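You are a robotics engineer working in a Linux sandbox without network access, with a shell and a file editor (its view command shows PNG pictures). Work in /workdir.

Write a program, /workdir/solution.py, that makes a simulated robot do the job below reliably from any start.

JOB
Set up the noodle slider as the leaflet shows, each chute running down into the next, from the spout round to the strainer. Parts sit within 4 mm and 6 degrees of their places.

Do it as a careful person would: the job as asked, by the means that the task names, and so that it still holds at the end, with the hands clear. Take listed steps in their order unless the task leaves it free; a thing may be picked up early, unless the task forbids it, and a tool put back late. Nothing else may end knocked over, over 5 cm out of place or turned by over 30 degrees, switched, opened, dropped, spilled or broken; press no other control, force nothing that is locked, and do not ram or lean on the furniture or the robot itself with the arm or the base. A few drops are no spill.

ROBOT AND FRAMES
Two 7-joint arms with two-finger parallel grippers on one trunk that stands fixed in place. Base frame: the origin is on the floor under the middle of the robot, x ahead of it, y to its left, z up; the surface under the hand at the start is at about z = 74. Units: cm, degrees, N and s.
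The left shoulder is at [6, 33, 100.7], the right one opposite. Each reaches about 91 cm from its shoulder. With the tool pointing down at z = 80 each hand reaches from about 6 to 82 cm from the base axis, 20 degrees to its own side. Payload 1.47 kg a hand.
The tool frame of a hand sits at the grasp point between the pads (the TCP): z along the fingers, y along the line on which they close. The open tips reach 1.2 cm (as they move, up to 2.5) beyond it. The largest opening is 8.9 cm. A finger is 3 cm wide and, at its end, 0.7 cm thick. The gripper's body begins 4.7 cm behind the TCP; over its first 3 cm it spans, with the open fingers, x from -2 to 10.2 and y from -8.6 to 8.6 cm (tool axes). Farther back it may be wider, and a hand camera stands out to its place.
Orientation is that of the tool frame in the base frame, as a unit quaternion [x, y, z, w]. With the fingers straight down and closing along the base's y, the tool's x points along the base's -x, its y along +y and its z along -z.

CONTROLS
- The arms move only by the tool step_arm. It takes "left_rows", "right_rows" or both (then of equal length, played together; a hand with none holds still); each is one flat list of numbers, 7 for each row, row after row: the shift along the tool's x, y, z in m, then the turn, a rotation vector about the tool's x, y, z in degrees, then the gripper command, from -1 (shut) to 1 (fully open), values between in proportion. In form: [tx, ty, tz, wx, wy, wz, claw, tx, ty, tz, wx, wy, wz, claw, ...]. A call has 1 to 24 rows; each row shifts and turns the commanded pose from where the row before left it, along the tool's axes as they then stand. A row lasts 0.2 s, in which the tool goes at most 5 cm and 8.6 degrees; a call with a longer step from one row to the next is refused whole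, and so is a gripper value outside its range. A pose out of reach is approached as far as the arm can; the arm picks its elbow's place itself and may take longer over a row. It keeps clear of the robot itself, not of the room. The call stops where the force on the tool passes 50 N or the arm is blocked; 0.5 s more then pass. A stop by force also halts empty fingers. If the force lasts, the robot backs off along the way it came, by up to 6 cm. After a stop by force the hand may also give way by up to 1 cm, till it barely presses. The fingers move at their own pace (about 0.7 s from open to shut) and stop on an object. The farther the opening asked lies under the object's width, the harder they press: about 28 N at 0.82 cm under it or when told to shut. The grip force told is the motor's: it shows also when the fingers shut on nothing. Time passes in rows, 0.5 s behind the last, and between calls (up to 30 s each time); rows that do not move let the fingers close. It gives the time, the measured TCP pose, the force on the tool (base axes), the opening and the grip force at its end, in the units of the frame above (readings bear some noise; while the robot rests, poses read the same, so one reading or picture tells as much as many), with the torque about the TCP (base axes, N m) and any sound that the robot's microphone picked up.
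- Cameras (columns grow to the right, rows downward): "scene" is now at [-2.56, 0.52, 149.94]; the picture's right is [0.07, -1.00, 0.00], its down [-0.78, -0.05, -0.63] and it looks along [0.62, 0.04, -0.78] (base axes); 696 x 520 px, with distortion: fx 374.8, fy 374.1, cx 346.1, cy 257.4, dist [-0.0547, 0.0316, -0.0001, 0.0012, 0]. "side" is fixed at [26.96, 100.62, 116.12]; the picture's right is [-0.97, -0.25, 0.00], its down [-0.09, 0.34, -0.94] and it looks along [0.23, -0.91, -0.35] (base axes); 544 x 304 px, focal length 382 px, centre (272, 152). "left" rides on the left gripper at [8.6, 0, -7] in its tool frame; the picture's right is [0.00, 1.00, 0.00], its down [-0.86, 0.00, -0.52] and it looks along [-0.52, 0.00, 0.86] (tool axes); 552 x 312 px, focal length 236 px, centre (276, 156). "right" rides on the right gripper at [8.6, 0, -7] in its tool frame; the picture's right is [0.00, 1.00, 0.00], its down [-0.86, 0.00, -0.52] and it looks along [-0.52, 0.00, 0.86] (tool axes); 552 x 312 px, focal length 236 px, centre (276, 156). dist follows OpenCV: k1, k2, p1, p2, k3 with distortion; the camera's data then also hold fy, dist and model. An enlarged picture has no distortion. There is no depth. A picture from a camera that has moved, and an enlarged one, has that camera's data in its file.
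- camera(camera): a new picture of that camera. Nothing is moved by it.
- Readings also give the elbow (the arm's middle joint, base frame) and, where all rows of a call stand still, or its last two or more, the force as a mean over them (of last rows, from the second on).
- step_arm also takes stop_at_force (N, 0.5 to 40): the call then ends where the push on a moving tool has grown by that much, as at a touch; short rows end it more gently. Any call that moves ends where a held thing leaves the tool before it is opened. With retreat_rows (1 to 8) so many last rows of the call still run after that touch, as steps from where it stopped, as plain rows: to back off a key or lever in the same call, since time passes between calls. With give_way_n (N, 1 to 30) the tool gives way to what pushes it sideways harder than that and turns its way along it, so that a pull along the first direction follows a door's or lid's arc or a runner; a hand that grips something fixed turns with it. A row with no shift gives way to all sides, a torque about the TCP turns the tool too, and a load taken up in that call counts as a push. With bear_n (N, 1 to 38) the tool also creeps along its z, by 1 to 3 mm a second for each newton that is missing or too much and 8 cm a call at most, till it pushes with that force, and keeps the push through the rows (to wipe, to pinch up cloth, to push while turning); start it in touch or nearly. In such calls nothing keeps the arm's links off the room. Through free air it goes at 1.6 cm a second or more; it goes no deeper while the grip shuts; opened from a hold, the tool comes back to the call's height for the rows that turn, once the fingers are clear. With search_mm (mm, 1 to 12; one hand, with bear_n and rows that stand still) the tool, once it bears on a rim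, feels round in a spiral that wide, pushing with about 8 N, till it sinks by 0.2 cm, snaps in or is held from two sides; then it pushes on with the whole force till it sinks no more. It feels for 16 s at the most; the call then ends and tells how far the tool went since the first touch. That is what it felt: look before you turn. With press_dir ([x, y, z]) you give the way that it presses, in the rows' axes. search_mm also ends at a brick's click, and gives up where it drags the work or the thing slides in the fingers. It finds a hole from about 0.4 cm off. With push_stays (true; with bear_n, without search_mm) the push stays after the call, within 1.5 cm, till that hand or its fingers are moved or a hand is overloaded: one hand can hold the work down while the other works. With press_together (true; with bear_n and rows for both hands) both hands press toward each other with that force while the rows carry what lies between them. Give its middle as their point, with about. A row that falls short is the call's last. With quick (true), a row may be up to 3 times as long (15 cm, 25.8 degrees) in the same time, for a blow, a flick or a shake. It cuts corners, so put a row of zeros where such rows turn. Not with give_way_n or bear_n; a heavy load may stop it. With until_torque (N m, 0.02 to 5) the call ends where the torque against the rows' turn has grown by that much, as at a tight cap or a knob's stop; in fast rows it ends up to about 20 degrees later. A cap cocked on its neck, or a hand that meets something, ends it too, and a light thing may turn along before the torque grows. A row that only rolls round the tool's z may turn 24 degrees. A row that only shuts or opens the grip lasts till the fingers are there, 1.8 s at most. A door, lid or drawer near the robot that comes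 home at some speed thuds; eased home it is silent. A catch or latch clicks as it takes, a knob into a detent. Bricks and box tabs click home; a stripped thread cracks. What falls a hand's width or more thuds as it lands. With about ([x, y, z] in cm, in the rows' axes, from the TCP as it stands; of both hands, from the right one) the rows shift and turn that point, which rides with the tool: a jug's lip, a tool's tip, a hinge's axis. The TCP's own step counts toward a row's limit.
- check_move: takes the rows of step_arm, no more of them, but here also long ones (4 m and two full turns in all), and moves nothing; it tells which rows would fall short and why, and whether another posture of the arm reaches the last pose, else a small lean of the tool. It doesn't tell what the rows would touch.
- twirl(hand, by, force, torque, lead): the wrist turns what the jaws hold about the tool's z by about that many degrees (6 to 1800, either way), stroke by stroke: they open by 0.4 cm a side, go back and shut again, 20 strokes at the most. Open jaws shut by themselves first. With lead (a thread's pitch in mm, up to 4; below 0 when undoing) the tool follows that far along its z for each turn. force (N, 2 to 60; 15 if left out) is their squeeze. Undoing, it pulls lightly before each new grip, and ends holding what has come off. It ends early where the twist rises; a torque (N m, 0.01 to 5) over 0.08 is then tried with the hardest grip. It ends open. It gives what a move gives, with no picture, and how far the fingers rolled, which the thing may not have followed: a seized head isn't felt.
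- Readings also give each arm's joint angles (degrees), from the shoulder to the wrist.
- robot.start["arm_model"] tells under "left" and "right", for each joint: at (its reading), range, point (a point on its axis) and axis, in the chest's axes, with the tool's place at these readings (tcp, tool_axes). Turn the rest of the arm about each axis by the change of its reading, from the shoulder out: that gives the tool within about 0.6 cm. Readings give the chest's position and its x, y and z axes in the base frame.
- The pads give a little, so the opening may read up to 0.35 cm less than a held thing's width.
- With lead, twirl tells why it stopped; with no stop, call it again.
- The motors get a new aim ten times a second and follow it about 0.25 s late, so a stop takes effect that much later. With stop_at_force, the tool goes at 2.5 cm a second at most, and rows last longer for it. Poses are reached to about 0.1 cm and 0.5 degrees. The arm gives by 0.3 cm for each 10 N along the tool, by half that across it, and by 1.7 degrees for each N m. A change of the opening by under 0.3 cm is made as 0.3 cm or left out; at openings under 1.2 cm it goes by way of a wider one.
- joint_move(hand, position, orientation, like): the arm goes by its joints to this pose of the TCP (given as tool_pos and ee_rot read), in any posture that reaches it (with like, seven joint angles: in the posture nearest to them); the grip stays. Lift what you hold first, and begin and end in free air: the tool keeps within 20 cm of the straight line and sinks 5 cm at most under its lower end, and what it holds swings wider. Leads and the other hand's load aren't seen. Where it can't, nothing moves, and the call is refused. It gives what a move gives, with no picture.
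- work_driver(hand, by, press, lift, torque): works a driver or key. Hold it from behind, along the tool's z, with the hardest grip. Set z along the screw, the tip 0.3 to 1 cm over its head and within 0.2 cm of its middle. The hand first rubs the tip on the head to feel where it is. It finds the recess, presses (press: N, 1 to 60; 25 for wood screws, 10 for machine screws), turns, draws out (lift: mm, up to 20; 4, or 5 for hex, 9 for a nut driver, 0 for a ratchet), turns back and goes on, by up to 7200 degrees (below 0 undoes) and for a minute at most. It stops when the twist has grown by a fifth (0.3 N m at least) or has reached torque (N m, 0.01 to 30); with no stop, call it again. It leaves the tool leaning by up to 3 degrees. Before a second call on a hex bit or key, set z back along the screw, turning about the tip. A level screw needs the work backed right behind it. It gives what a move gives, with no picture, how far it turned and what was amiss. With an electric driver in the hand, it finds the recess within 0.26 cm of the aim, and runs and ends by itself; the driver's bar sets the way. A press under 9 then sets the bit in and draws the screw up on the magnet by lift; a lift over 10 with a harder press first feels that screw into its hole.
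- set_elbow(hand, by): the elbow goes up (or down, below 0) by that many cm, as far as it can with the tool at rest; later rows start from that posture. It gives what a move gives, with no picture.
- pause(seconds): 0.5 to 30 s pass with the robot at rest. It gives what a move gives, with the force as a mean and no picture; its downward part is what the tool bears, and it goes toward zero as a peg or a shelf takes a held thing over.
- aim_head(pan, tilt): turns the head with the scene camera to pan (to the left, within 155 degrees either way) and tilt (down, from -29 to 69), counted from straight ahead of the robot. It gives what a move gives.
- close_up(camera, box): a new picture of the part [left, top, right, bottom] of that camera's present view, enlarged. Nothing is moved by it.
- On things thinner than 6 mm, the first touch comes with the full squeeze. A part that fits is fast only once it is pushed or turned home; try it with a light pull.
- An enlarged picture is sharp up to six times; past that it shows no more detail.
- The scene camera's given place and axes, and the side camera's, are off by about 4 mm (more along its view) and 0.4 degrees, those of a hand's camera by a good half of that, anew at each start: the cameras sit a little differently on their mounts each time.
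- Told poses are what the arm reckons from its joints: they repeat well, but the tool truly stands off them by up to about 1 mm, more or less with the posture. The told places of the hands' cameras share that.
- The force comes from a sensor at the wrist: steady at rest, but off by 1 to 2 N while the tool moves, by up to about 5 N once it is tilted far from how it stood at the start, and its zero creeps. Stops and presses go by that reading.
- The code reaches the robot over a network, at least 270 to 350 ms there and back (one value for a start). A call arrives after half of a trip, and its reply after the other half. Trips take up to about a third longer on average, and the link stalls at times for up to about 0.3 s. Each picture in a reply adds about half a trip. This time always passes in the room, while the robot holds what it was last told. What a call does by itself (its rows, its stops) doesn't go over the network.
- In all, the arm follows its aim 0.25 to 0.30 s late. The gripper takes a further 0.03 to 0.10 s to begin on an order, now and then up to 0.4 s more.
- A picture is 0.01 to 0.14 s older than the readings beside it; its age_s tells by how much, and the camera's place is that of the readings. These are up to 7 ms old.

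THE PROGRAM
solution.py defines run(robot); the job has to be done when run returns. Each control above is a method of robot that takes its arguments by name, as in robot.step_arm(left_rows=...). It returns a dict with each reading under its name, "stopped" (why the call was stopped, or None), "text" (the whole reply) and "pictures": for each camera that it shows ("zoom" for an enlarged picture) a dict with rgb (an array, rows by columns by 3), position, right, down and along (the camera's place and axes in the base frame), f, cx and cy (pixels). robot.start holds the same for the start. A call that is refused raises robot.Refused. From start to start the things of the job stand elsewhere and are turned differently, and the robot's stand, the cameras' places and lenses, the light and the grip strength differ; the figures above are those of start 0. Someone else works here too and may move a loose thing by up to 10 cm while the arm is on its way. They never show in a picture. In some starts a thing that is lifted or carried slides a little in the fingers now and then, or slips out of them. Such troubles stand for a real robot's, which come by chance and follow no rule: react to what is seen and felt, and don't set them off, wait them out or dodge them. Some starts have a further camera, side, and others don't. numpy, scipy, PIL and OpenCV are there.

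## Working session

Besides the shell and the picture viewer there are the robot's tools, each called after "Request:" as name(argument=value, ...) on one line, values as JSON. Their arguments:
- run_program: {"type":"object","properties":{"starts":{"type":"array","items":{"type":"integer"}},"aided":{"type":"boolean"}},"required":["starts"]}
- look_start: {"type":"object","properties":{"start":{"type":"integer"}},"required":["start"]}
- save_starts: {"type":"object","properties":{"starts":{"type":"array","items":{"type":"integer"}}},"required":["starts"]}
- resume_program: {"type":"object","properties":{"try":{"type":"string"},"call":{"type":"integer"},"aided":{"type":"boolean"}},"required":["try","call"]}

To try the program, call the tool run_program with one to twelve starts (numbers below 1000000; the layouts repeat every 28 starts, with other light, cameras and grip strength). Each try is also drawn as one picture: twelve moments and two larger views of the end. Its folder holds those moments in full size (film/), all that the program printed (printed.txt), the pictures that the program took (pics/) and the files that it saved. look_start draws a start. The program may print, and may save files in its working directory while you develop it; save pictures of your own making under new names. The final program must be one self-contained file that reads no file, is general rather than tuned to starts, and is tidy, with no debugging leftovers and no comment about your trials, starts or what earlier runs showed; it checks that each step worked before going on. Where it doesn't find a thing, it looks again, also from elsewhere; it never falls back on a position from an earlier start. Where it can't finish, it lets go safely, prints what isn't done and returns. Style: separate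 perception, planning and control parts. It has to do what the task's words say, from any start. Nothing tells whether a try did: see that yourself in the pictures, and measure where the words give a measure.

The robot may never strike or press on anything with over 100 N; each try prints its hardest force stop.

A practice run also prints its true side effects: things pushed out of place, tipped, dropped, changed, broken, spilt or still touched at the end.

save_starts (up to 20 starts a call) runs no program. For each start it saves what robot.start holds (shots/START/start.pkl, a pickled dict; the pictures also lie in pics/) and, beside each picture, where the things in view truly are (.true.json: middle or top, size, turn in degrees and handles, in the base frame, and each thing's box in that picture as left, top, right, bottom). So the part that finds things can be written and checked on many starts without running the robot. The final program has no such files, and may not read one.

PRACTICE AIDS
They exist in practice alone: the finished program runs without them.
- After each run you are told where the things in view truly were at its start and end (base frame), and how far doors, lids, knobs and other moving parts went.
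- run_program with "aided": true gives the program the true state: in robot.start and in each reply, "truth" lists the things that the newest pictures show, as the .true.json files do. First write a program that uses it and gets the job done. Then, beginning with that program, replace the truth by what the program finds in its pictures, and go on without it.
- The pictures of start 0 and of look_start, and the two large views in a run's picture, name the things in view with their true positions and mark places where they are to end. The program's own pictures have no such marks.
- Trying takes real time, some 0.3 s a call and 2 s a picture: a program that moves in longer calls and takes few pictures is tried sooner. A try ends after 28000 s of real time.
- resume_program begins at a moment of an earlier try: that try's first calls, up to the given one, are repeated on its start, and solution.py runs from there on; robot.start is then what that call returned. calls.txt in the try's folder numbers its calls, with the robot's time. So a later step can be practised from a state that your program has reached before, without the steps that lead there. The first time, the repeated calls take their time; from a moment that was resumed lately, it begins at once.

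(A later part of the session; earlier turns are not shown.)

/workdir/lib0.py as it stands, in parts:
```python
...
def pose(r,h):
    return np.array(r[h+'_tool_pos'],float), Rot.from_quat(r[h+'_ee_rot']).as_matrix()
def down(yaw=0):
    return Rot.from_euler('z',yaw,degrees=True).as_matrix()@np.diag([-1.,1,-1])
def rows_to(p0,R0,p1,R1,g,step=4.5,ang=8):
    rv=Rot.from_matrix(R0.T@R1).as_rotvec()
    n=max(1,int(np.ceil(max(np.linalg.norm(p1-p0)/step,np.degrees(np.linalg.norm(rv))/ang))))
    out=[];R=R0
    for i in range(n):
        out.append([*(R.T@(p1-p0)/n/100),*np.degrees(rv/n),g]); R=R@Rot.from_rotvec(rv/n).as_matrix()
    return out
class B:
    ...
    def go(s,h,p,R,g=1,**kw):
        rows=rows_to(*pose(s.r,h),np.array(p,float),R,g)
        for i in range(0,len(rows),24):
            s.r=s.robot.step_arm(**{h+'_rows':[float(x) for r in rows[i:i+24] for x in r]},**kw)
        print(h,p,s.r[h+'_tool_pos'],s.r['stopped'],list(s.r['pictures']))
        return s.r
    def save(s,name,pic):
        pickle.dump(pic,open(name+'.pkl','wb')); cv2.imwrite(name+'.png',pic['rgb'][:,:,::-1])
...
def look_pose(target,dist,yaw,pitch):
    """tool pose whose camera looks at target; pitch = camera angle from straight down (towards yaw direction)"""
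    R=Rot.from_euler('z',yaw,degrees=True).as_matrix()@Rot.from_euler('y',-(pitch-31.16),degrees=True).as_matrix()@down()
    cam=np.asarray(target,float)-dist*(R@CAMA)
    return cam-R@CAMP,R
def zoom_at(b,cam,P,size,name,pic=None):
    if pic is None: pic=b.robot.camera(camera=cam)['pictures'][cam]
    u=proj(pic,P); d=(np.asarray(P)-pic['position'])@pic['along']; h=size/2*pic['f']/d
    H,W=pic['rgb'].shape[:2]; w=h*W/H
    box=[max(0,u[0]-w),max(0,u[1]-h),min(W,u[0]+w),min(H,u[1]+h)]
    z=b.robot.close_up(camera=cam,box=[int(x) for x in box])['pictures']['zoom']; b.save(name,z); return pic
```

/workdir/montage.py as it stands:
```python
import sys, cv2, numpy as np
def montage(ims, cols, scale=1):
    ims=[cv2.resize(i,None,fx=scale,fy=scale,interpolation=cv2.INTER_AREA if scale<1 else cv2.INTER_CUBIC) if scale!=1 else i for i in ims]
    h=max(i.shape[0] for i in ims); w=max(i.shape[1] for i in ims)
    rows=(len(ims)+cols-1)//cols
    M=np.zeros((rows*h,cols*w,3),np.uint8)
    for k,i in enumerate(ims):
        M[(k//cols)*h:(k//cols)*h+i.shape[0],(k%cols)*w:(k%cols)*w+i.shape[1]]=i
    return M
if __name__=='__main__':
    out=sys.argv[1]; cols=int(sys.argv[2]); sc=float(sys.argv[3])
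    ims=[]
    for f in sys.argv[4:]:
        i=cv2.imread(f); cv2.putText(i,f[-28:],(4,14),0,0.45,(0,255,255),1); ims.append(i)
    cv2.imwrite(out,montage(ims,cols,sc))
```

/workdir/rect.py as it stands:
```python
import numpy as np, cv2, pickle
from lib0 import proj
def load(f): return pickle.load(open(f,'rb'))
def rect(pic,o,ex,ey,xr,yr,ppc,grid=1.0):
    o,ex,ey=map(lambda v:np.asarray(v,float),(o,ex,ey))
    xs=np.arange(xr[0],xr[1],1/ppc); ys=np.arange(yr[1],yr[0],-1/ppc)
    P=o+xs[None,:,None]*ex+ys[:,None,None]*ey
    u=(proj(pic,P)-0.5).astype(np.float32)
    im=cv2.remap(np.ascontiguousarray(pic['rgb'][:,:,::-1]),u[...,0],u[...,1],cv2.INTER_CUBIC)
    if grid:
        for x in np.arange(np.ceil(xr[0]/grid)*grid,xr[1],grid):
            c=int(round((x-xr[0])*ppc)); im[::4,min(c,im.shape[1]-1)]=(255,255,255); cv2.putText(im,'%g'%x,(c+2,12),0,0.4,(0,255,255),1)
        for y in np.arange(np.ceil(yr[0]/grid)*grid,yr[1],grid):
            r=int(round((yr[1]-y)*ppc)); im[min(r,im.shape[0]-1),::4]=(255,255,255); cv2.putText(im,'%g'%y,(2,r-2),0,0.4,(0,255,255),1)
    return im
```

Request:
run_program(starts=[0])

```text
start 0: the program ran to its end; ended at 55 s after 39 calls; force stops 0; side effects: none; picture: runs/004_start0/film.png
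truly, at the start (base frame, cm): shortest pillar middle [55.2, 44.8, 76.8], turned -165.0 degrees; noodle chute middle [34.5, -12.0, 76.4], turned 83.0 degrees; short pillar middle [64.3, 37.5, 79.7], turned -98.0 degrees; noodle chute middle [40.3, -30.0, 76.4], turned -123.0 degrees; tall pillar middle [62.2, 21.5, 82.0], turned -98.0 degrees; noodle chute middle [52.7, -25.5, 76.4], turned 93.0 degrees; tallest pillar middle [63.6, 32.2, 84.2], turned -98.0 degrees; noodle chute middle [68.7, -17.2, 76.4], turned -95.0 degrees; water pump middle [41.1, 25.1, 76.0], turned -110.0 degrees; noodle strainer middle [52.9, 52.9, 75.6], turned -105.0 degrees; dipping cup middle [52.3, 25.0, 76.8], turned 96.0 degrees; riser pipe middle [65.0, 42.9, 85.0], turned -98.0 degrees; water spout middle [36.3, 35.9, 76.1], turned -113.0 degrees; slider base middle [50.3, 0.0, 76.6], turned -90.0 degrees; pillar holder middle [63.6, 32.2, 75.0], turned -98.0 degrees
truly, at the end (base frame, cm): shortest pillar middle [55.2, 44.8, 76.8], turned -165.0 degrees; noodle chute middle [34.5, -12.0, 76.4], turned 83.0 degrees; short pillar middle [64.3, 37.5, 79.7], turned -98.0 degrees; noodle chute middle [40.3, -30.0, 76.4], turned -123.0 degrees; tall pillar middle [62.2, 21.5, 82.0], turned -98.0 degrees; noodle chute middle [52.7, -25.5, 76.4], turned 93.0 degrees; tallest pillar middle [63.6, 32.2, 84.2], turned -98.0 degrees; noodle chute middle [68.7, -17.2, 76.4], turned -95.0 degrees; water pump middle [41.1, 25.1, 76.0], turned -110.0 degrees; noodle strainer middle [52.9, 52.9, 75.6], turned -105.0 degrees; dipping cup middle [52.3, 25.0, 76.8], turned 96.0 degrees; riser pipe middle [65.0, 42.9, 85.0], turned -98.0 degrees; water spout middle [36.3, 35.9, 76.1], turned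 -113.0 degrees; slider base middle [50.3, 0.0, 76.6], turned -90.0 degrees; pillar holder middle [63.6, 32.2, 75.0], turned -98.0 degrees
.13  0.09  0.04] [0.2, 0.0, -0.1] 8.88 None
27.2 [ 0.03 -0.01 -0.02] [ 0.    0.   -0.11] [0.1, 0.1, 0.0] 8.88 None
28.5 [ 0.03 -0.01 -0.01] [ 0.    0.   -0.11] [0.3, 0.1, 0.2] 8.88 None
30.9 [-0.01 -0.04  0.03] [-0.18 -0.18  0.28] [0.1, 0.1, 0.2] 8.88 None
32.2 [-0.01 -0.03  0.02] [-0.18 -0.18  0.28] [0.3, 0.2, 0.3] 8.88 None
small
33.2 [-0.04 -0.03  0.02] [-0.18 -0.18  0.28] [0.3, 0.0, 0.3] 8.88 None
34.2 [ 0.03 -0.02  0.02] [-0.18 -0.18  0.28] [0.1, 0.1, 0.2] 8.88 None
35.3 [-0.   -0.02  0.02] [-0.18 -0.18  0.28] [0.0, 0.0, 0.2] 8.88 None
36.3 [-0.03 -0.02  0.02] [-0.18 -0.18  0.28] [0.2, -0.1, 0.2] 8.88 None
37.3 [-0.   -0.02  0.02] [-0.18 -0.18  0.28] [0.0, -0.1, 0.3] 8.88 None
38.3 [ 0.03 -0.02  0.02] [-0.18 -0.18  0.28] [0.1, 0.1, 0.1] 8.88 None
39.4 [ 0.06 -0.02  0.02] [-0.18 -0.18  0.28] [0.1, 0.4, 0.4] 8.88 None
40.4 [-0.   -0.03  0.01] [-0.22 -0.29  0.28] [0.1, 0.1, 0.1] 8.88 None
clock: 40.4
left_tool_pos: [40.06, 40.42, 104.98]
left_ee_rot: [0.0, 1.0, 0.0, 0.0]
left_contact_force: [-0.1, 0.0, 0.1]
left_moment: [0.0, -0.01, 0.0]
left_grip_width: 8.88
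left_grasp_force: 0.0
left_joint angles: [-40.6, -28.0, 22.5, 127.5, 10.5, 78.8, 157.4]
left_elbow: [0.1, 25.3, 128.9]
right_tool_pos: [40.99, -22.35, 100.01]
right_ee_rot: [0.321, 0.947, -0.001, 0.003]
right_contact_force: [0.1, 0.1, 0.1]
right_moment: [-0.01, 0.01, 0.0]
right_grip_width: 8.88
right_grasp_force: 0.1
right_joint angles: [74.3, -33.8, -47.1, 131.5, -25.3, 74.5, -102.8]
right_elbow: [6.09, -46.89, 127.02]
right joints allow a turn about the tool's z of: [300.0, -110.0]
chest position: [-0.0, -0.01, 100.72]
chest axes: [[1.0, 0.0, 0.0], [0.0, 1.0, 0.0], [0.0, 0.0, 1.0]]
head pan, tilt: [3.9, 51.3]
{'stopped': None, 'text': "right hand would fall short: row 3 (row 3: the arm would meet the robot's body; short by 50.0 cm and 0.0 degrees; no clear posture reaches the last pose from here)", 'right hand would fall short': "row 3 (row 3: the arm would meet the robot's body; short by 50.0 cm and 0.0 degrees; no clear posture reaches the last pose from here)", 'pictures': {}}
42.5 [-0.   -0.03  0.  ] [-0.18 -0.18 -0.29] [0.3, 0.1, 0.2] 6.67 None
44.8 [-0.   -0.03  0.  ] [-0.18 -0.18 -0.29] [0.4, 0.0, 0.0] 4.39 None
47.3 [-0.   -0.03  0.  ] [-0.18 -0.18 -0.29] [0.1, 0.2, 0.2] 2.21 None
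49.5 [-0.   -0.03  0.  ] [-0.18 -0.18 -0.29] [0.3, 0.2, 0.0] 1.08 None
51.8 [-0.   -0.03  0.  ] [-0.18 -0.18 -0.29] [0.5, 0.3, 0.1] 0.0 None
54.5 [-0.   -0.03  0.  ] [-0.18 -0.18 -0.29] [0.4, 0.2, 0.1] 8.88 None
```

```bash
cd /workdir; head -20 runs/004_start0/printed.txt; python3 - <<'EOF'
from rect import *
from montage import montage
p=load('runs/003_start0/base_top.pkl')
print({k:v for k,v in p.items() if k!='rgb'})
# base frame of model: X = -y, Y = +x
a=rect(p,[50.3,0,76],[0,-1,0],[1,0,0],(-17,17),(-12,12),40,1)
cv2.imwrite('tmp/m1.png',a)
EOF
```

```text
2.7 [ 0.    0.1  -0.03] [ 0.11  0.33 -0.11] [-0.1, -0.1, 0.3] 8.88 None
4.0 [ 0.01  0.1  -0.02] [ 0.11  0.33 -0.11] [0.0, -0.1, 0.6] 8.88 None
5.3 [ 0.01  0.1  -0.02] [ 0.11  0.33 -0.11] [0.1, 0.0, 0.4] 8.88 None
8.0 [0.01 0.11 0.02] [ 0.03 -0.11 -0.14] [0.4, -0.1, 0.2] 8.88 None
9.2 [0.02 0.12 0.02] [-0.22 -0.07 -0.14] [0.3, 0.3, 0.2] 8.88 None
10.5 [0.02 0.12 0.02] [-0.22 -0.07 -0.14] [0.2, -0.1, 0.0] 8.88 None
12.2 [0.05 0.11 0.04] [-0.11 -0.   -0.28] [0.2, 0.1, 0.2] 8.88 None
13.5 [0.06 0.1  0.05] [-0.11 -0.12 -0.05] [0.1, 0.3, 0.4] 8.88 None
14.8 [0.06 0.11 0.05] [-0.11 -0.12 -0.05] [0.3, 0.2, 0.2] 8.88 None
16.9 [-0.03  0.11  0.01] [0.15 0.07 0.01] [0.0, 0.0, 0.0] 8.88 None
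18.2 [0.01 0.12 0.03] [ 0.22 -0.08  0.16] [0.0, 0.3, 0.1] 8.88 None
19.5 [0.01 0.12 0.03] [ 0.22 -0.08  0.16] [0.0, 0.2, 0.0] 8.88 None
22.5 [-0.03  0.06 -0.02] [-0.13  0.09  0.16] [0.3, 0.2, -0.1] 8.88 None
23.8 [-0.02  0.09  0.01] [-0.13  0.09  0.04] [0.2, 0.0, -0.1] 8.88 None
27.2 [ 0.03 -0.01 -0.02] [ 0.    0.   -0.11] [0.1, 0.1, 0.0] 8.88 None
28.5 [ 0.03 -0.01 -0.01] [ 0.    0.   -0.11] [0.3, 0.1, 0.2] 8.88 None
30.9 [-0.01 -0.04  0.03] [-0.18 -0.18  0.28] [0.1, 0.1, 0.2] 8.88 None
32.2 [-0.01 -0.03  0.02] [-0.18 -0.18  0.28] [0.3, 0.2, 0.3] 8.88 None
small
33.2 [-0.04 -0.03  0.02] [-0.18 -0.18  0.28] [0.3, 0.0, 0.3] 8.88 None
{'position': array([ 48.21,  -3.39, 107.06]), 'right': array([-0.0419,  0.9988,  0.0269]), 'down': array([0.9971, 0.04  , 0.0656]), 'along': array([ 0.0644,  0.0296, -0.9975]), 'f': 405.0, 'cx': 245.1, 'cy': 154.3, 'age_s': 0.045}
```

View /workdir/tmp/m1.png

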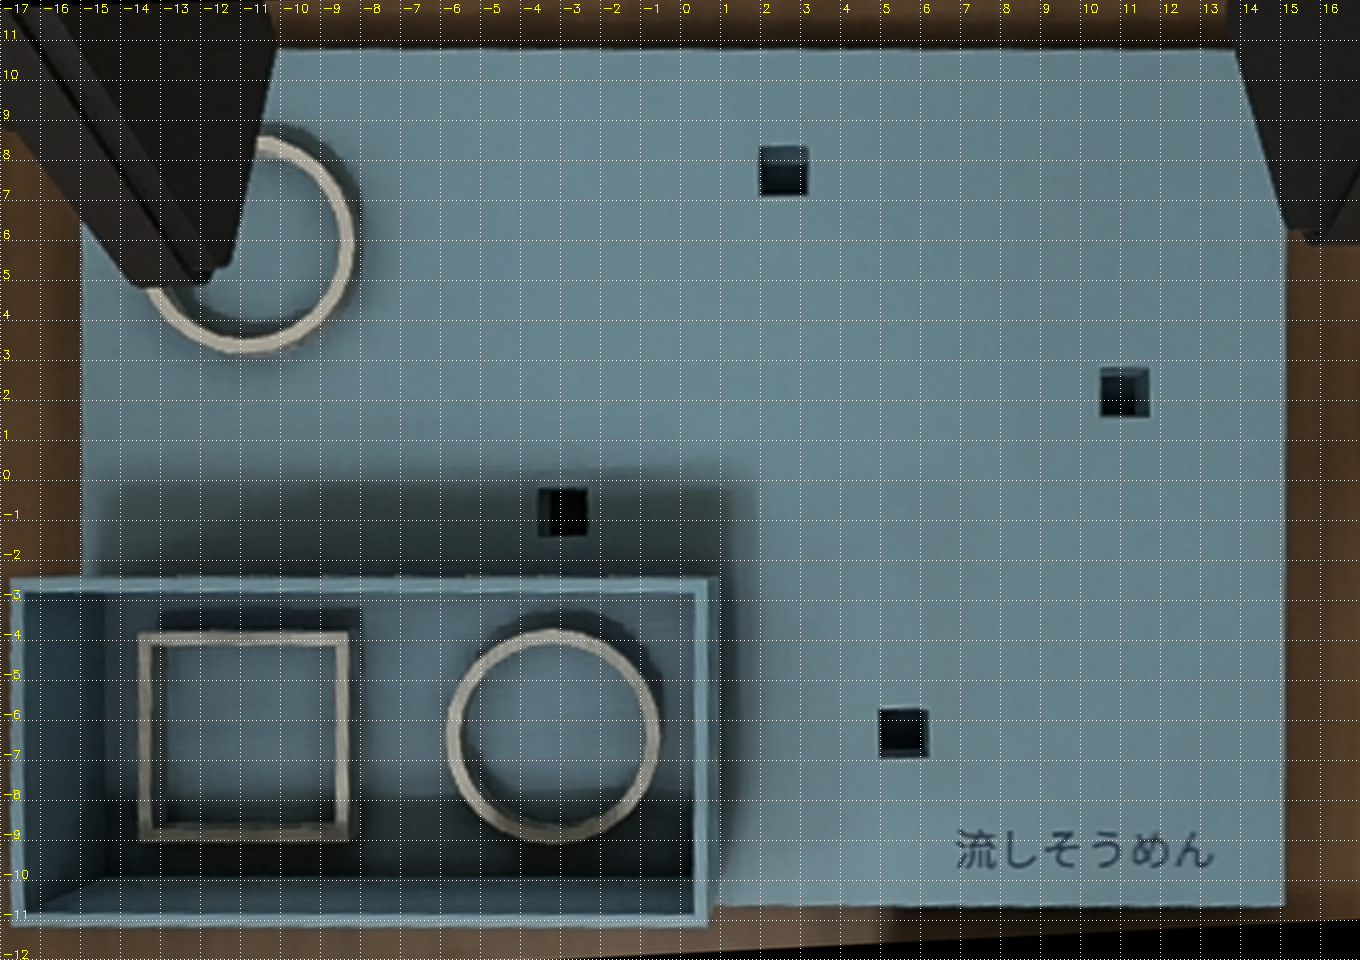

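```bash
cd /workdir; cat lib0.py > solution.py; cat >> solution.py <<'EOF'
def run(robot):
    b=B(robot)
    def grip(h,g):
        b.r=robot.step_arm(**{h+'_rows':[0,0,0,0,0,0,g]*3}); print('grip',b.r[h+'_grip_width'],b.r[h+'_grasp_force'])
    def snap(h,name,P,size):
        b.r=robot.pause(seconds=0.5)
        zoom_at(b,h,P,size,name)
    def inspect(name,h,p,yaw,g0,views,size,dz):
        o='left' if h=='right' else 'right'; s=1 if h=='left' else -1
        p=np.array(p,float)
        b.go(o,[40,-s*30,108],down())
        b.go(h,[p[0],p[1],108],down(yaw),g0); b.go(h,p+[0,0,4],down(yaw),g0); b.go(h,p,down(yaw),g0); grip(h,-1)
        b.go(h,[p[0],p[1],112],down(yaw),-1)
        b.save(name+'_inhand',robot.camera(camera=h)['pictures'][h])
        C=np.array([45,s*8,112.])
        for i,(vy,tilt) in enumerate(views):
            R=Rot.from_euler('x',-s*tilt,degrees=True).as_matrix()@down(vy)
            b.go(h,C,R,-1); 
            T=C+R@[0,0,dz]
            if i==0: b.go(o,*look_pose(C+[0,0,-dz],24,s*90,80)); b.go(o,*look_pose(C+[0,0,-dz],24,s*90,80))
            snap(o,f'{name}_{i}',T,size)
            pickle.dump(pose(b.r,h),open(f'{name}_{i}_tool.pkl','wb'))
        b.go(o,[40,-s*30,108],down())
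        b.go(h,[p[0],p[1],112],down(yaw),-1); b.go(h,p+[0,0,3],down(yaw),-1);b.go(h,p+[0,0,2],down(yaw),-1); b.go(h,p,down(yaw),-1,stop_at_force=8); grip(h,g0); b.go(h,[p[0],p[1],108],down(yaw),g0)
    inspect('p0','left',[55.2,44.8,78.2],15,0,[(0,0),(60,0),(0,50)],7,1.5)
    inspect('spout','left',[36.3,35.9,77.2],67,0,[(0,0),(60,0),(0,60)],8,1.5)
    inspect('chute','right',[40.3,-30,77.6],57,0.6,[(0,0),(-60,0),(0,60)],11,1.5)
    inspect('riser','left',[65,42.9,93],-8,0,[(0,0)],24,8)
EOF
```

```text
(no output)
```

Request:
run_program(starts=[0])

```text
start 0: the program ran to its end; ended at 175 s after 104 calls; force stops 0; side effects: none; picture: runs/005_start0/film.png
truly, at the start (base frame, cm): shortest pillar middle [55.2, 44.8, 76.8], turned -165.0 degrees; noodle chute middle [34.5, -12.0, 76.4], turned 83.0 degrees; short pillar middle [64.3, 37.5, 79.7], turned -98.0 degrees; noodle chute middle [40.3, -30.0, 76.4], turned -123.0 degrees; tall pillar middle [62.2, 21.5, 82.0], turned -98.0 degrees; noodle chute middle [52.7, -25.5, 76.4], turned 93.0 degrees; tallest pillar middle [63.6, 32.2, 84.2], turned -98.0 degrees; noodle chute middle [68.7, -17.2, 76.4], turned -95.0 degrees; water pump middle [41.1, 25.1, 76.0], turned -110.0 degrees; noodle strainer middle [52.9, 52.9, 75.6], turned -105.0 degrees; dipping cup middle [52.3, 25.0, 76.8], turned 96.0 degrees; riser pipe middle [65.0, 42.9, 85.0], turned -98.0 degrees; water spout middle [36.3, 35.9, 76.1], turned -113.0 degrees; slider base middle [50.3, 0.0, 76.6], turned -90.0 degrees; pillar holder middle [63.6, 32.2, 75.0], turned -98.0 degrees
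truly, at the end (base frame, cm): shortest pillar middle [55.2, 44.8, 76.8], turned -165.0 degrees; noodle chute middle [34.5, -12.0, 76.4], turned 83.0 degrees; short pillar middle [64.3, 37.5, 79.7], turned -98.0 degrees; noodle chute middle [42.7, -30.5, 75.7], turned -119.0 degrees; tall pillar middle [62.2, 21.5, 82.0], turned -98.0 degrees; noodle chute middle [52.7, -25.5, 76.4], turned 93.0 degrees; tallest pillar middle [63.6, 32.2, 84.2], turned -98.0 degrees; noodle chute middle [68.7, -17.2, 76.4], turned -95.0 degrees; water pump middle [41.1, 25.1, 76.0], turned -110.0 degrees; noodle strainer middle [52.9, 52.9, 75.6], turned -105.0 degrees; dipping cup middle [52.3, 25.0, 76.8], turned 96.0 degrees; riser pipe middle [65.0, 42.8, 85.0], turned -98.0 degrees; water spout middle [36.3, 35.9, 76.1], turned -113.0 degrees; pillar holder middle [63.6, 32.2, 75.0], turned -98.0 degrees
         -4.70411952 116.53526065] [44.33, -6.47, 115.82] None []
left [ 45.   8. 112.] [44.98, 7.98, 111.85] None []
left [ 45.   8. 112.] [44.92, 8.04, 112.0] None []
right [40, -30, 108] [40.03, -30.05, 108.09] None []
left [np.float64(36.3), np.float64(35.9), 112] [36.36, 35.9, 112.0] None []
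left [36.3 35.9 80.2] [36.29, 36.03, 90.17] None []
left [36.3 35.9 79.2] [36.28, 36.11, 89.78] None []
left [36.3 35.9 77.2] [36.19, 36.23, 89.3] None []
grip 4.44 0.0
left [np.float64(36.3), np.float64(35.9), 108] [36.41, 35.96, 107.97] None []
left [40, 30, 108] [39.92, 29.96, 107.96] None []
right [np.float64(40.3), np.float64(-30.0), 108] [40.27, -30.04, 108.01] None []
right [ 40.3 -30.   81.6] [40.38, -29.92, 81.58] None []
right [ 40.3 -30.   77.6] [40.41, -29.94, 81.59] None []
grip 0.0 21.3
right [np.float64(40.3), np.float64(-30.0), 112] [40.16, -30.01, 111.99] None []
right [ 45.  -8. 112.] [44.97, -7.96, 112.04] None []
left [ 45.           4.70411952 116.53526065] [44.88, 4.64, 116.5] None []
left [ 45.           4.70411952 116.53526065] [45.04, 4.7, 116.48] None []
right [ 45.  -8. 112.] [45.02, -8.02, 111.97] None []
right [ 45.  -8. 112.] [44.92, -7.92, 111.97] None []
left [40, 30, 108] [39.89, 30.02, 108.01] None []
right [np.float64(40.3), np.float64(-30.0), 112] [40.37, -30.0, 112.09] None []
right [ 40.3 -30.   80.6] [40.32, -29.8, 81.74] None []
right [ 40.3 -30.   79.6] [40.24, -29.7, 80.8] None []
right [ 40.3 -30.   77.6] [40.21, -29.95, 79.58] None []
grip 7.15 0.2
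right [np.float64(40.3), np.float64(-30.0), 108] [40.26, -29.89, 108.09] None []
right [40, -30, 108] [40.06, -30.06, 107.94] None []
left [np.float64(65.0), np.float64(42.9), 108] [65.05, 42.74, 107.91] None []
left [65.  42.9 97. ] [64.92, 42.96, 96.99] None []
left [65.  42.9 93. ] [65.0, 42.96, 93.06] None []
grip 1.89 27.6
left [np.float64(65.0), np.float64(42.9), 112] [65.07, 42.77, 112.03] None []
left [ 45.   8. 112.] [45.0, 7.95, 111.99] None []
right [ 45.          -4.70411952 110.03526065] [44.28, -7.5, 109.8] None []
right [ 45.          -4.70411952 110.03526065] [44.31, -7.44, 109.87] None []
right [40, -30, 108] [39.88, -29.95, 108.01] None []
left [np.float64(65.0), np.float64(42.9), 112] [64.94, 43.02, 112.18] None []
left [65.  42.9 96. ] [64.96, 42.8, 95.98] None []
left [65.  42.9 95. ] [65.03, 42.94, 94.96] None []
left [65.  42.9 93. ] [64.98, 42.92, 93.09] None []
grip 4.44 0.1
left [np.float64(65.0), np.float64(42.9), 108] [64.97, 42.86, 108.02] None []
```

```bash
cd /workdir; head -32 runs/005_start0/printed.txt; cd runs/005_start0; python3 ../../montage.py ../../tmp/m2.png 3 1 p0_{0,1,2}.png spout_{0,1,2}.png p0_inhand.png spout_inhand.png riser_inhand.png riser_0.png chute_inhand.png
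```

```text
right [40, -30, 108] [39.95, -29.93, 107.96] None []
left [np.float64(55.2), np.float64(44.8), 108] [55.22, 44.8, 108.01] None []
left [55.2 44.8 82.2] [55.23, 44.58, 82.21] None []
left [55.2 44.8 78.2] [55.18, 44.82, 78.18] None []
grip 2.21 28.2
left [np.float64(55.2), np.float64(44.8), 112] [55.22, 44.62, 112.01] None []
left [ 45.   8. 112.] [44.92, 8.0, 112.0] None []
right [ 45.          -4.70411952 116.53526065] [44.55, -6.72, 115.73] None []
right [ 45.          -4.70411952 116.53526065] [44.57, -6.65, 115.72] None []
left [ 45.   8. 112.] [44.87, 8.02, 111.82] None []
left [ 45.   8. 112.] [45.02, 8.03, 111.95] None []
right [40, -30, 108] [39.99, -29.98, 107.93] None []
left [np.float64(55.2), np.float64(44.8), 112] [55.17, 44.76, 112.16] None []
left [55.2 44.8 81.2] [55.17, 44.96, 81.18] None []
left [55.2 44.8 80.2] [55.17, 44.76, 80.15] None []
left [55.2 44.8 78.2] [55.18, 44.82, 78.18] None []
grip 4.44 0.1
left [np.float64(55.2), np.float64(44.8), 108] [55.27, 44.83, 108.02] None []
right [40, -30, 108] [40.0, -29.95, 108.02] None []
left [np.float64(36.3), np.float64(35.9), 108] [36.31, 35.84, 107.99] None []
left [36.3 35.9 81.2] [36.17, 35.91, 89.98] None []
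left [36.3 35.9 77.2] [36.13, 36.0, 89.49] None []
grip 0.0 22.6
left [np.float64(36.3), np.float64(35.9), 112] [36.22, 36.05, 112.05] None []
left [ 45.   8. 112.] [44.99, 7.87, 112.04] None []
right [ 45.          -4.70411952 116.53526065] [44.34, -6.55, 115.87] None []
right [ 45.          -4.70411952 116.53526065] [44.33, -6.47, 115.82] None []
left [ 45.   8. 112.] [44.98, 7.98, 111.85] None []
left [ 45.   8. 112.] [44.92, 8.04, 112.0] None []
right [40, -30, 108] [40.03, -30.05, 108.09] None []
left [np.float64(36.3), np.float64(35.9), 112] [36.36, 35.9, 112.0] None []
left [36.3 35.9 80.2] [36.29, 36.03, 90.17] None []
```

View /workdir/tmp/m2.png

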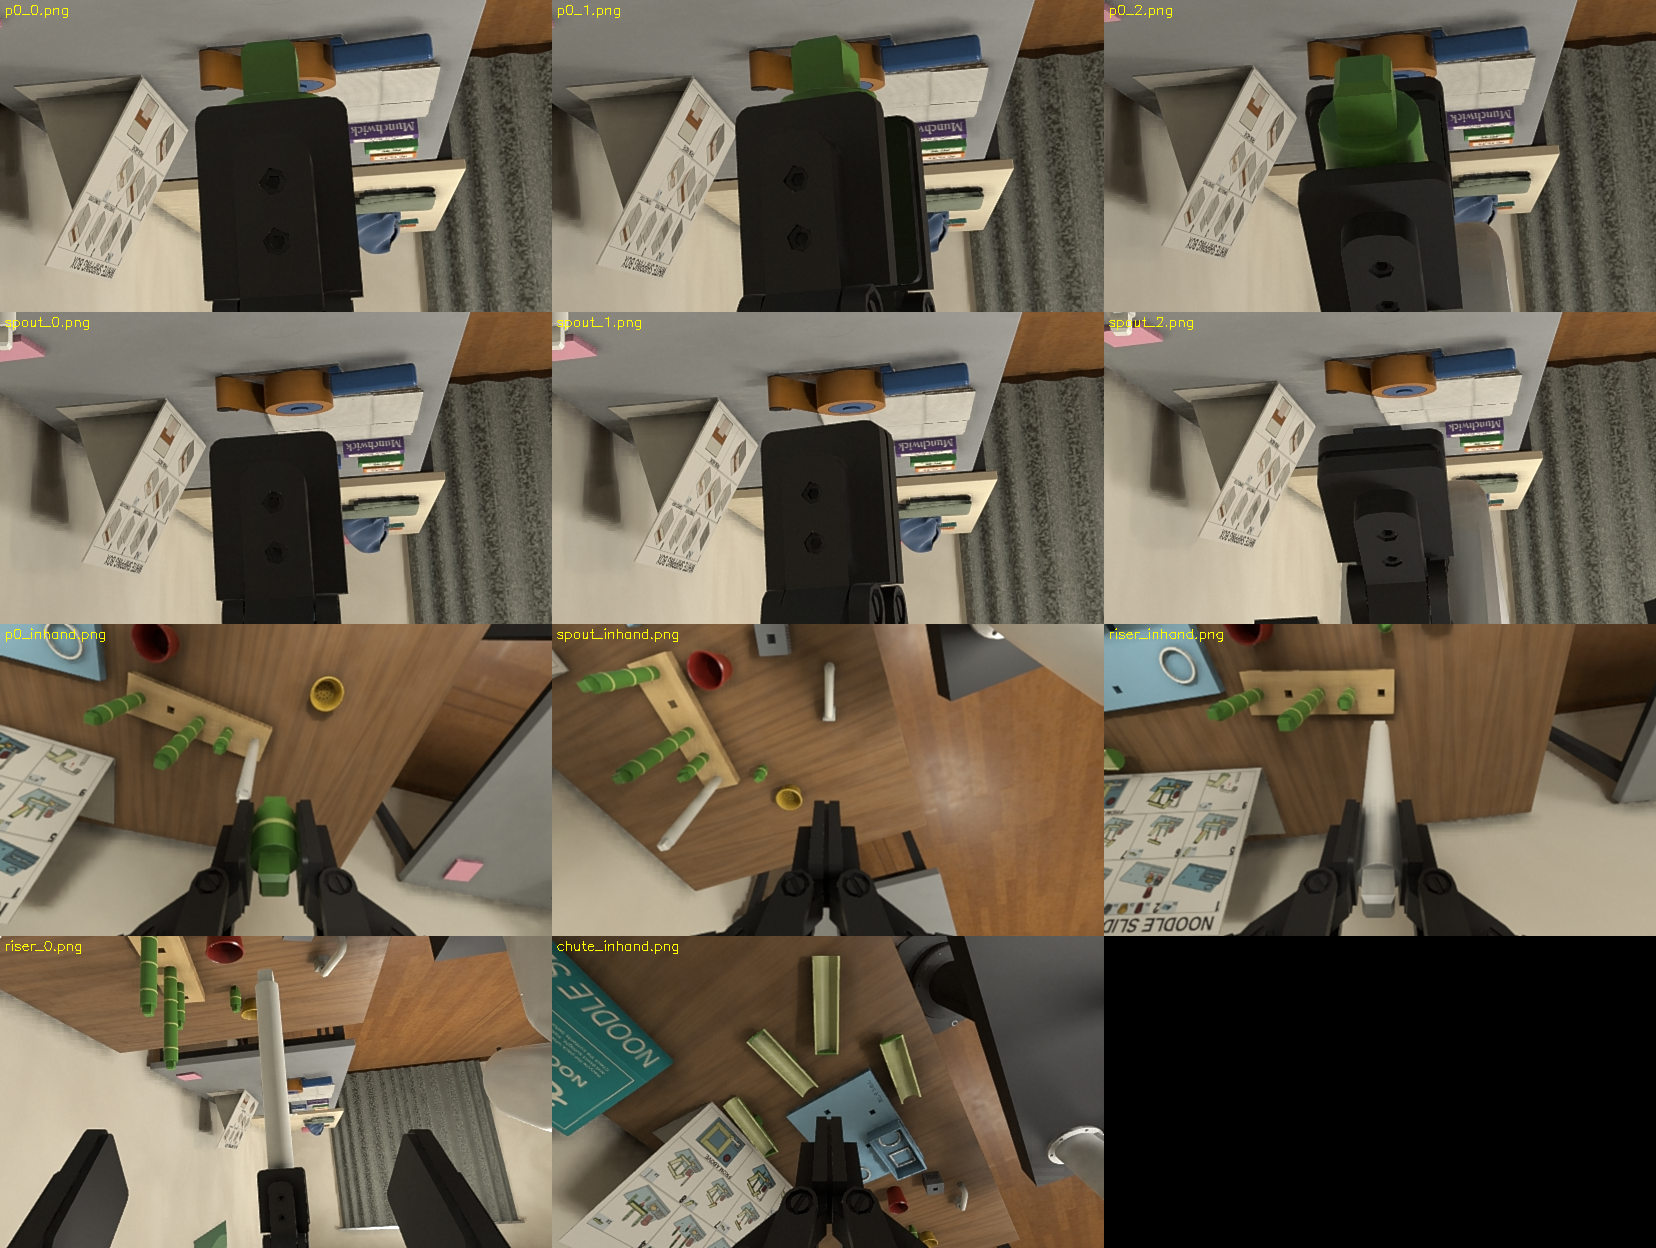

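```bash
cd /workdir; cat lib0.py > solution.py; cat >> solution.py <<'EOF'
def run(robot):
    b=B(robot)
    def show(h):
        print('   ',b.r[h+'_joint angles'],b.r[h+'_elbow'],[l for l in b.r['text'].split('\n') if not l.startswith(('left_','right_','chest','head','clock'))])
    def chk(h,p,R):
        rows=rows_to(*pose(b.r,h),np.array(p,float),R,1,step=400,ang=400)
        print('CHECK',p,robot.check_move(**{h+'_rows':[float(x) for r in rows for x in r]})['text'])
    for h,p,yaw in (('left',[36.3,35.9],67),('right',[40.3,-30],57)):
        b.go(h,p+[108],down(yaw)); show(h)
        chk(h,p+[82],down(yaw))
        b.go(h,p+[82],down(yaw)); show(h)
        chk(h,p+[77],down(yaw))
        b.go(h,p+[90],down(yaw)); show(h)
        for y in (0,-60,-120,120,179): chk(h,p+[77],down(y))
        b.go(h,p+[108],down(0)); show(h)
EOF
```

```text
(no output)
```

Request:
run_program(starts=[0])

```text
start 0: the program ran to its end; ended at 22 s after 22 calls; force stops 0; side effects: none; picture: runs/006_start0/film.png
truly, at the start (base frame, cm): shortest pillar middle [55.2, 44.8, 76.8], turned -165.0 degrees; noodle chute middle [34.5, -12.0, 76.4], turned 83.0 degrees; short pillar middle [64.3, 37.5, 79.7], turned -98.0 degrees; noodle chute middle [40.3, -30.0, 76.4], turned -123.0 degrees; tall pillar middle [62.2, 21.5, 82.0], turned -98.0 degrees; noodle chute middle [52.7, -25.5, 76.4], turned 93.0 degrees; tallest pillar middle [63.6, 32.2, 84.2], turned -98.0 degrees; noodle chute middle [68.7, -17.2, 76.4], turned -95.0 degrees; water pump middle [41.1, 25.1, 76.0], turned -110.0 degrees; noodle strainer middle [52.9, 52.9, 75.6], turned -105.0 degrees; dipping cup middle [52.3, 25.0, 76.8], turned 96.0 degrees; riser pipe middle [65.0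, 42.9, 85.0], turned -98.0 degrees; water spout middle [36.3, 35.9, 76.1], turned -113.0 degrees; slider base middle [50.3, 0.0, 76.6], turned -90.0 degrees; pillar holder middle [63.6, 32.2, 75.0], turned -98.0 degrees
truly, at the end (base frame, cm): shortest pillar middle [55.2, 44.8, 76.8], turned -165.0 degrees; noodle chute middle [34.5, -12.0, 76.4], turned 83.0 degrees; short pillar middle [64.3, 37.5, 79.7], turned -98.0 degrees; noodle chute middle [40.3, -30.0, 76.4], turned -123.0 degrees; tall pillar middle [62.2, 21.5, 82.0], turned -98.0 degrees; noodle chute middle [52.7, -25.5, 76.4], turned 93.0 degrees; tallest pillar middle [63.6, 32.2, 84.2], turned -98.0 degrees; noodle chute middle [68.7, -17.2, 76.4], turned -95.0 degrees; water pump middle [41.1, 25.1, 76.0], turned -110.0 degrees; noodle strainer middle [52.9, 52.9, 75.6], turned -105.0 degrees; dipping cup middle [52.3, 25.0, 76.8], turned 96.0 degrees; riser pipe middle [65.0, 42.9, 85.0], turned -98.0 degrees; water spout middle [36.3, 35.9, 76.1], turned -113.0 degrees; pillar holder middle [63.6, 32.2, 75.0], turned -98.0 degrees
.71] ["left joints allow a turn about the tool's z of: [360.0, 0.0]"]
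CHECK [36.3, 35.9, 77] every row is in reach
CHECK [36.3, 35.9, 77] every row is in reach
CHECK [36.3, 35.9, 77] left hand would fall short: row 1 (row 1: joint 2, 7 at its end (1 is at the shoulder); short by 13.1 cm and 173.0 degrees; another posture of the arm reaches the last pose)
CHECK [36.3, 35.9, 77] left hand would fall short: row 1 (row 1: joint 2, 7 at its end (1 is at the shoulder); short by 13.1 cm and 54.0 degrees; another posture of the arm reaches the last pose)
CHECK [36.3, 35.9, 77] left hand would fall short: row 1 (row 1: joint 2, 7 at its end (1 is at the shoulder); short by 13.1 cm and 112.0 degrees; another posture of the arm reaches the last pose)
left [36.3, 35.9, 108] [36.29, 35.72, 107.98] None []
    [-104.2, -77.6, 40.9, 122.9, 48.1, 120.0, 115.7] [16.09, 6.9, 110.92] ["left joints allow a turn about the tool's z of: [360.0, -80.0]"]
right [40.3, -30, 108] [40.38, -30.06, 107.94] None []
    [108.5, -75.9, -45.3, 116.8, -52.5, 119.7, -175.7] [18.31, -57.9, 111.4] ["right joints allow a turn about the tool's z of: [360.0, -20.0]"]
CHECK [40.3, -30, 82] every row is in reach
right [40.3, -30, 82] [40.36, -30.13, 82.2] None []
    [99.2, -111.7, -73.4, 145.4, -89.7, 117.6, -175.2] [15.41, -59.61, 91.28] ["right joints allow a turn about the tool's z of: [350.0, 0.0]"]
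CHECK [40.3, -30, 77] right hand would fall short: row 1 (row 1: joint 2, 7 at its end (1 is at the shoulder); short by 4.4 cm and 1.0 degrees; another posture of the arm reaches the last pose)
right [40.3, -30, 90] [40.26, -30.06, 89.87] None []
    [100.2, -96.2, -63.5, 140.5, -72.8, 111.1, -174.4] [15.82, -61.11, 99.89] ["right joints allow a turn about the tool's z of: [360.0, 0.0]"]
CHECK [40.3, -30, 77] every row is in reach
CHECK [40.3, -30, 77] every row is in reach
CHECK [40.3, -30, 77] every row is in reach
CHECK [40.3, -30, 77] right hand would fall short: row 1 (row 1: joint 2, 7 at its end (1 is at the shoulder); short by 11.9 cm and 58.0 degrees; another posture of the arm reaches the last pose)
CHECK [40.3, -30, 77] right hand would fall short: row 1 (row 1: joint 2, 7 at its end (1 is at the shoulder); short by 12.3 cm and 117.0 degrees; another posture of the arm reaches the last pose)
right [40.3, -30, 108] [40.19, -29.9, 108.07] None []
    [102.7, -69.8, -47.0, 117.7, -48.9, 114.1, -122.6] [15.51, -57.8, 114.2] ["right joints allow a turn about the tool's z of: [350.0, -80.0]"]
```

```bash
cd /workdir; python3 - <<'EOF'
import pickle, numpy as np
from scipy.spatial.transform import Rotation as Rot
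np.set_printoptions(precision=3,suppress=True,linewidth=160)
for st in range(14):
    s=pickle.load(open(f'shots/{st}/start.pkl','rb'))
    print(st,s['chest position'],s['left_tool_pos'],s['right_tool_pos'],s['arm_model']['left']['point'][0],s['head pan, tilt'],s['pictures']['scene']['position'],s['pictures']['scene']['f'],s['pictures']['scene']['rgb'].shape[:2],[(c,p['f'],p['rgb'].shape[:2],'dist' in p) for c,p in s['pictures'].items() if c!='scene'], s['left_joint angles'][6],s['right_joint angles'][6])
s=pickle.load(open('shots/0/start.pkl','rb'))
for h in ('left','right'):
    m=s['arm_model'][h]
    P=np.array(m['point']);A=np.array(m['axis']);q=-np.radians(m['at'])
    # zero configuration
    T=np.eye(4);P0=[];A0=[]
    for i in range(7):
        P0.append(T[:3,:3]@P[i]+T[:3,3]);A0.append(T[:3,:3]@A[i])
        R=Rot.from_rotvec(A[i]*q[i]).as_matrix();E=np.eye(4);E[:3,:3]=R;E[:3,3]=P[i]-R@P[i];T=T@E
    print(h);print(np.c_[P0,A0]);print(T[:3,:3]@m['tcp']+T[:3,3]);print(T[:3,:3]@np.array(m['tool_axes']).T)
EOF
```

```text
0 [-0.0, -0.01, 100.72] [40.05, 40.41, 104.98] [39.08, -2.48, 106.25] [6.0, 33.0, 0.0] [3.9, 51.3] [ -2.56   0.52 149.94] 374.8 (520, 696) [('right', 236.2, (312, 552), False), ('left', 236.2, (312, 552), False), ('side', 381.5, (304, 544), False)] 157.4 -134.0
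1 [-0.0, 0.01, 100.69] [39.42, 24.2, 108.27] [37.69, -10.61, 107.16] [6.0, 33.0, 0.0] [-5.4, 56.2] [ -3.07  -0.68 149.31] 367.9 (520, 696) [('right', 236.2, (312, 552), False), ('left', 236.2, (312, 552), False), ('side', 335.5, (304, 544), False)] -134.6 -141.9
2 [0.0, 0.01, 100.71] [48.71, 44.19, 104.09] [51.53, -7.03, 104.18] [6.0, 33.0, 0.0] [-3.4, 56.9] [ -3.14  -0.42 149.22] 274.5 (520, 696) [('right', 236.2, (312, 552), False), ('left', 236.2, (312, 552), False), ('side', 417.6, (304, 544), False)] 153.2 -147.2
3 [-0.01, 0.0, 100.7] [35.25, 29.99, 110.02] [45.88, -6.34, 101.09] [6.0, 33.0, 0.0] [8.2, 56.3] [ -3.13   1.01 149.29] 276.7 (520, 696) [('right', 236.2, (312, 552), False), ('left', 236.2, (312, 552), False), ('side', 388.4, (304, 544), False)] -148.8 -146.2
4 [-0.01, -0.02, 100.72] [36.0, 42.97, 109.27] [46.29, 0.4, 109.76] [6.0, 33.0, 0.0] [6.4, 55.1] [ -2.97   0.81 149.45] 273.1 (520, 696) [('right', 236.2, (312, 552), False), ('left', 236.2, (312, 552), False), ('side', 391.7, (304, 544), False)] 151.9 -139.1
5 [0.01, 0.02, 100.7] [47.54, 36.02, 103.29] [49.34, -4.08, 103.01] [6.0, 33.0, 0.0] [0.4, 55.0] [ -2.92   0.06 149.46] 292.0 (520, 696) [('right', 236.2, (312, 552), False), ('left', 236.2, (312, 552), False), ('side', 342.9, (304, 544), False)] -146.1 -143.6
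6 [-0.01, -0.01, 100.7] [33.84, 38.68, 111.28] [46.19, -1.77, 106.85] [6.0, 33.0, 0.0] [-0.1, 57.3] [ -3.17  -0.01 149.17] 324.1 (520, 696) [('right', 236.2, (312, 552), False), ('left', 236.2, (312, 552), False), ('side', 398.8, (304, 544), False)] 142.8 -141.1
7 [-0.0, -0.0, 100.7] [38.36, 25.86, 111.22] [38.93, -4.44, 105.92] [6.0, 33.0, 0.0] [1.3, 57.9] [ -3.24   0.15 149.1 ] 335.2 (520, 696) [('right', 236.2, (312, 552), False), ('left', 236.2, (312, 552), False), ('side', 417.6, (304, 544), False)] -154.2 -139.4
8 [0.0, -0.01, 100.7] [44.56, 41.98, 105.04] [49.87, -9.94, 103.89] [6.0, 33.0, 0.0] [4.8, 55.9] [ -3.04   0.59 149.35] 336.6 (520, 696) [('right', 236.2, (312, 552), False), ('left', 236.2, (312, 552), False), ('side', 417.6, (304, 544), False)] 157.7 -151.5
9 [0.0, -0.0, 100.69] [41.34, 39.6, 107.51] [46.29, -1.35, 111.02] [6.0, 33.0, 0.0] [2.4, 53.0] [ -2.73   0.32 149.71] 282.3 (520, 696) [('right', 236.2, (312, 552), False), ('left', 236.2, (312, 552), False), ('side', 392.2, (304, 544), False)] 160.2 -140.7
10 [0.02, 0.02, 100.69] [45.61, 32.95, 102.28] [44.71, -12.01, 103.72] [6.0, 33.0, 0.0] [-0.6, 56.2] [ -3.06  -0.08 149.31] 318.9 (520, 696) [('right', 236.2, (312, 552), False), ('left', 236.2, (312, 552), False), ('side', 301.9, (304, 544), False)] 163.4 -150.1
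11 [0.01, -0.0, 100.7] [35.04, 17.49, 111.24] [37.37, -11.67, 109.69] [6.0, 33.0, 0.0] [-6.7, 50.1] [ -2.48  -0.91 150.1 ] 301.8 (520, 696) [('right', 236.2, (312, 552), False), ('left', 236.2, (312, 552), False), ('side', 417.6, (304, 544), False)] -139.1 -138.9
12 [0.01, 0.0, 100.71] [38.45, 25.75, 105.88] [44.51, -12.78, 102.81] [6.0, 33.0, 0.0] [-3.9, 53.0] [ -2.73  -0.51 149.71] 331.9 (520, 696) [('right', 236.2, (312, 552), False), ('left', 236.2, (312, 552), False), ('side', 417.6, (304, 544), False)] -142.9 -149.7
13 [-0.0, -0.01, 100.7] [42.77, 17.62, 107.25] [41.43, -20.66, 106.82] [6.0, 33.0, 0.0] [-1.2, 50.7] [ -2.5   -0.17 150.02] 334.1 (520, 696) [('right', 236.2, (312, 552), False), ('left', 236.2, (312, 552), False), ('side', 338.7, (304, 544), False)] -153.8 -139.1
left
[[ 6.    33.     0.     0.     0.    -1.   ]
 [ 6.    33.     0.    -0.     1.     0.   ]
 [ 6.005 33.    29.294 -0.     0.    -1.   ]
 [11.248 33.002 29.302 -0.     1.    -0.   ]
 [ 3.5   33.001 63.553  0.    -0.    -1.   ]
 [ 3.5   33.001 63.553 -0.     1.    -0.   ]
 [-4.101 32.998 73.255 -0.    -0.    -1.   ]]
[-4.102 32.994 88.235]
[[-1.  0.  0.]
 [-0. -1.  0.]
 [ 0.  0.  1.]]
right
[[  6.    -33.      0.      0.      0.      1.   ]
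 [  6.    -33.      0.      0.      1.      0.   ]
 [  5.998 -33.003  29.302  -0.     -0.      1.   ]
 [ 11.25  -32.997  29.303   0.      1.      0.   ]
 [  3.5   -32.995  63.551  -0.     -0.      1.   ]
 [  3.5   -32.995  63.551  -0.      1.      0.   ]
 [ -4.098 -33.001  73.259   0.     -0.      1.   ]]
[ -4.091 -33.006  88.239]
[[-1.  0.  0.]
 [-0. -1. -0.]
 [ 0. -0.  1.]]
```

```bash
cd /workdir; python3 montage.py tmp/m2.png 4 0.6 shots/{0,7,8,9,10,11,12,13}/pics/000_scene.png
```

```text
(no output)
```

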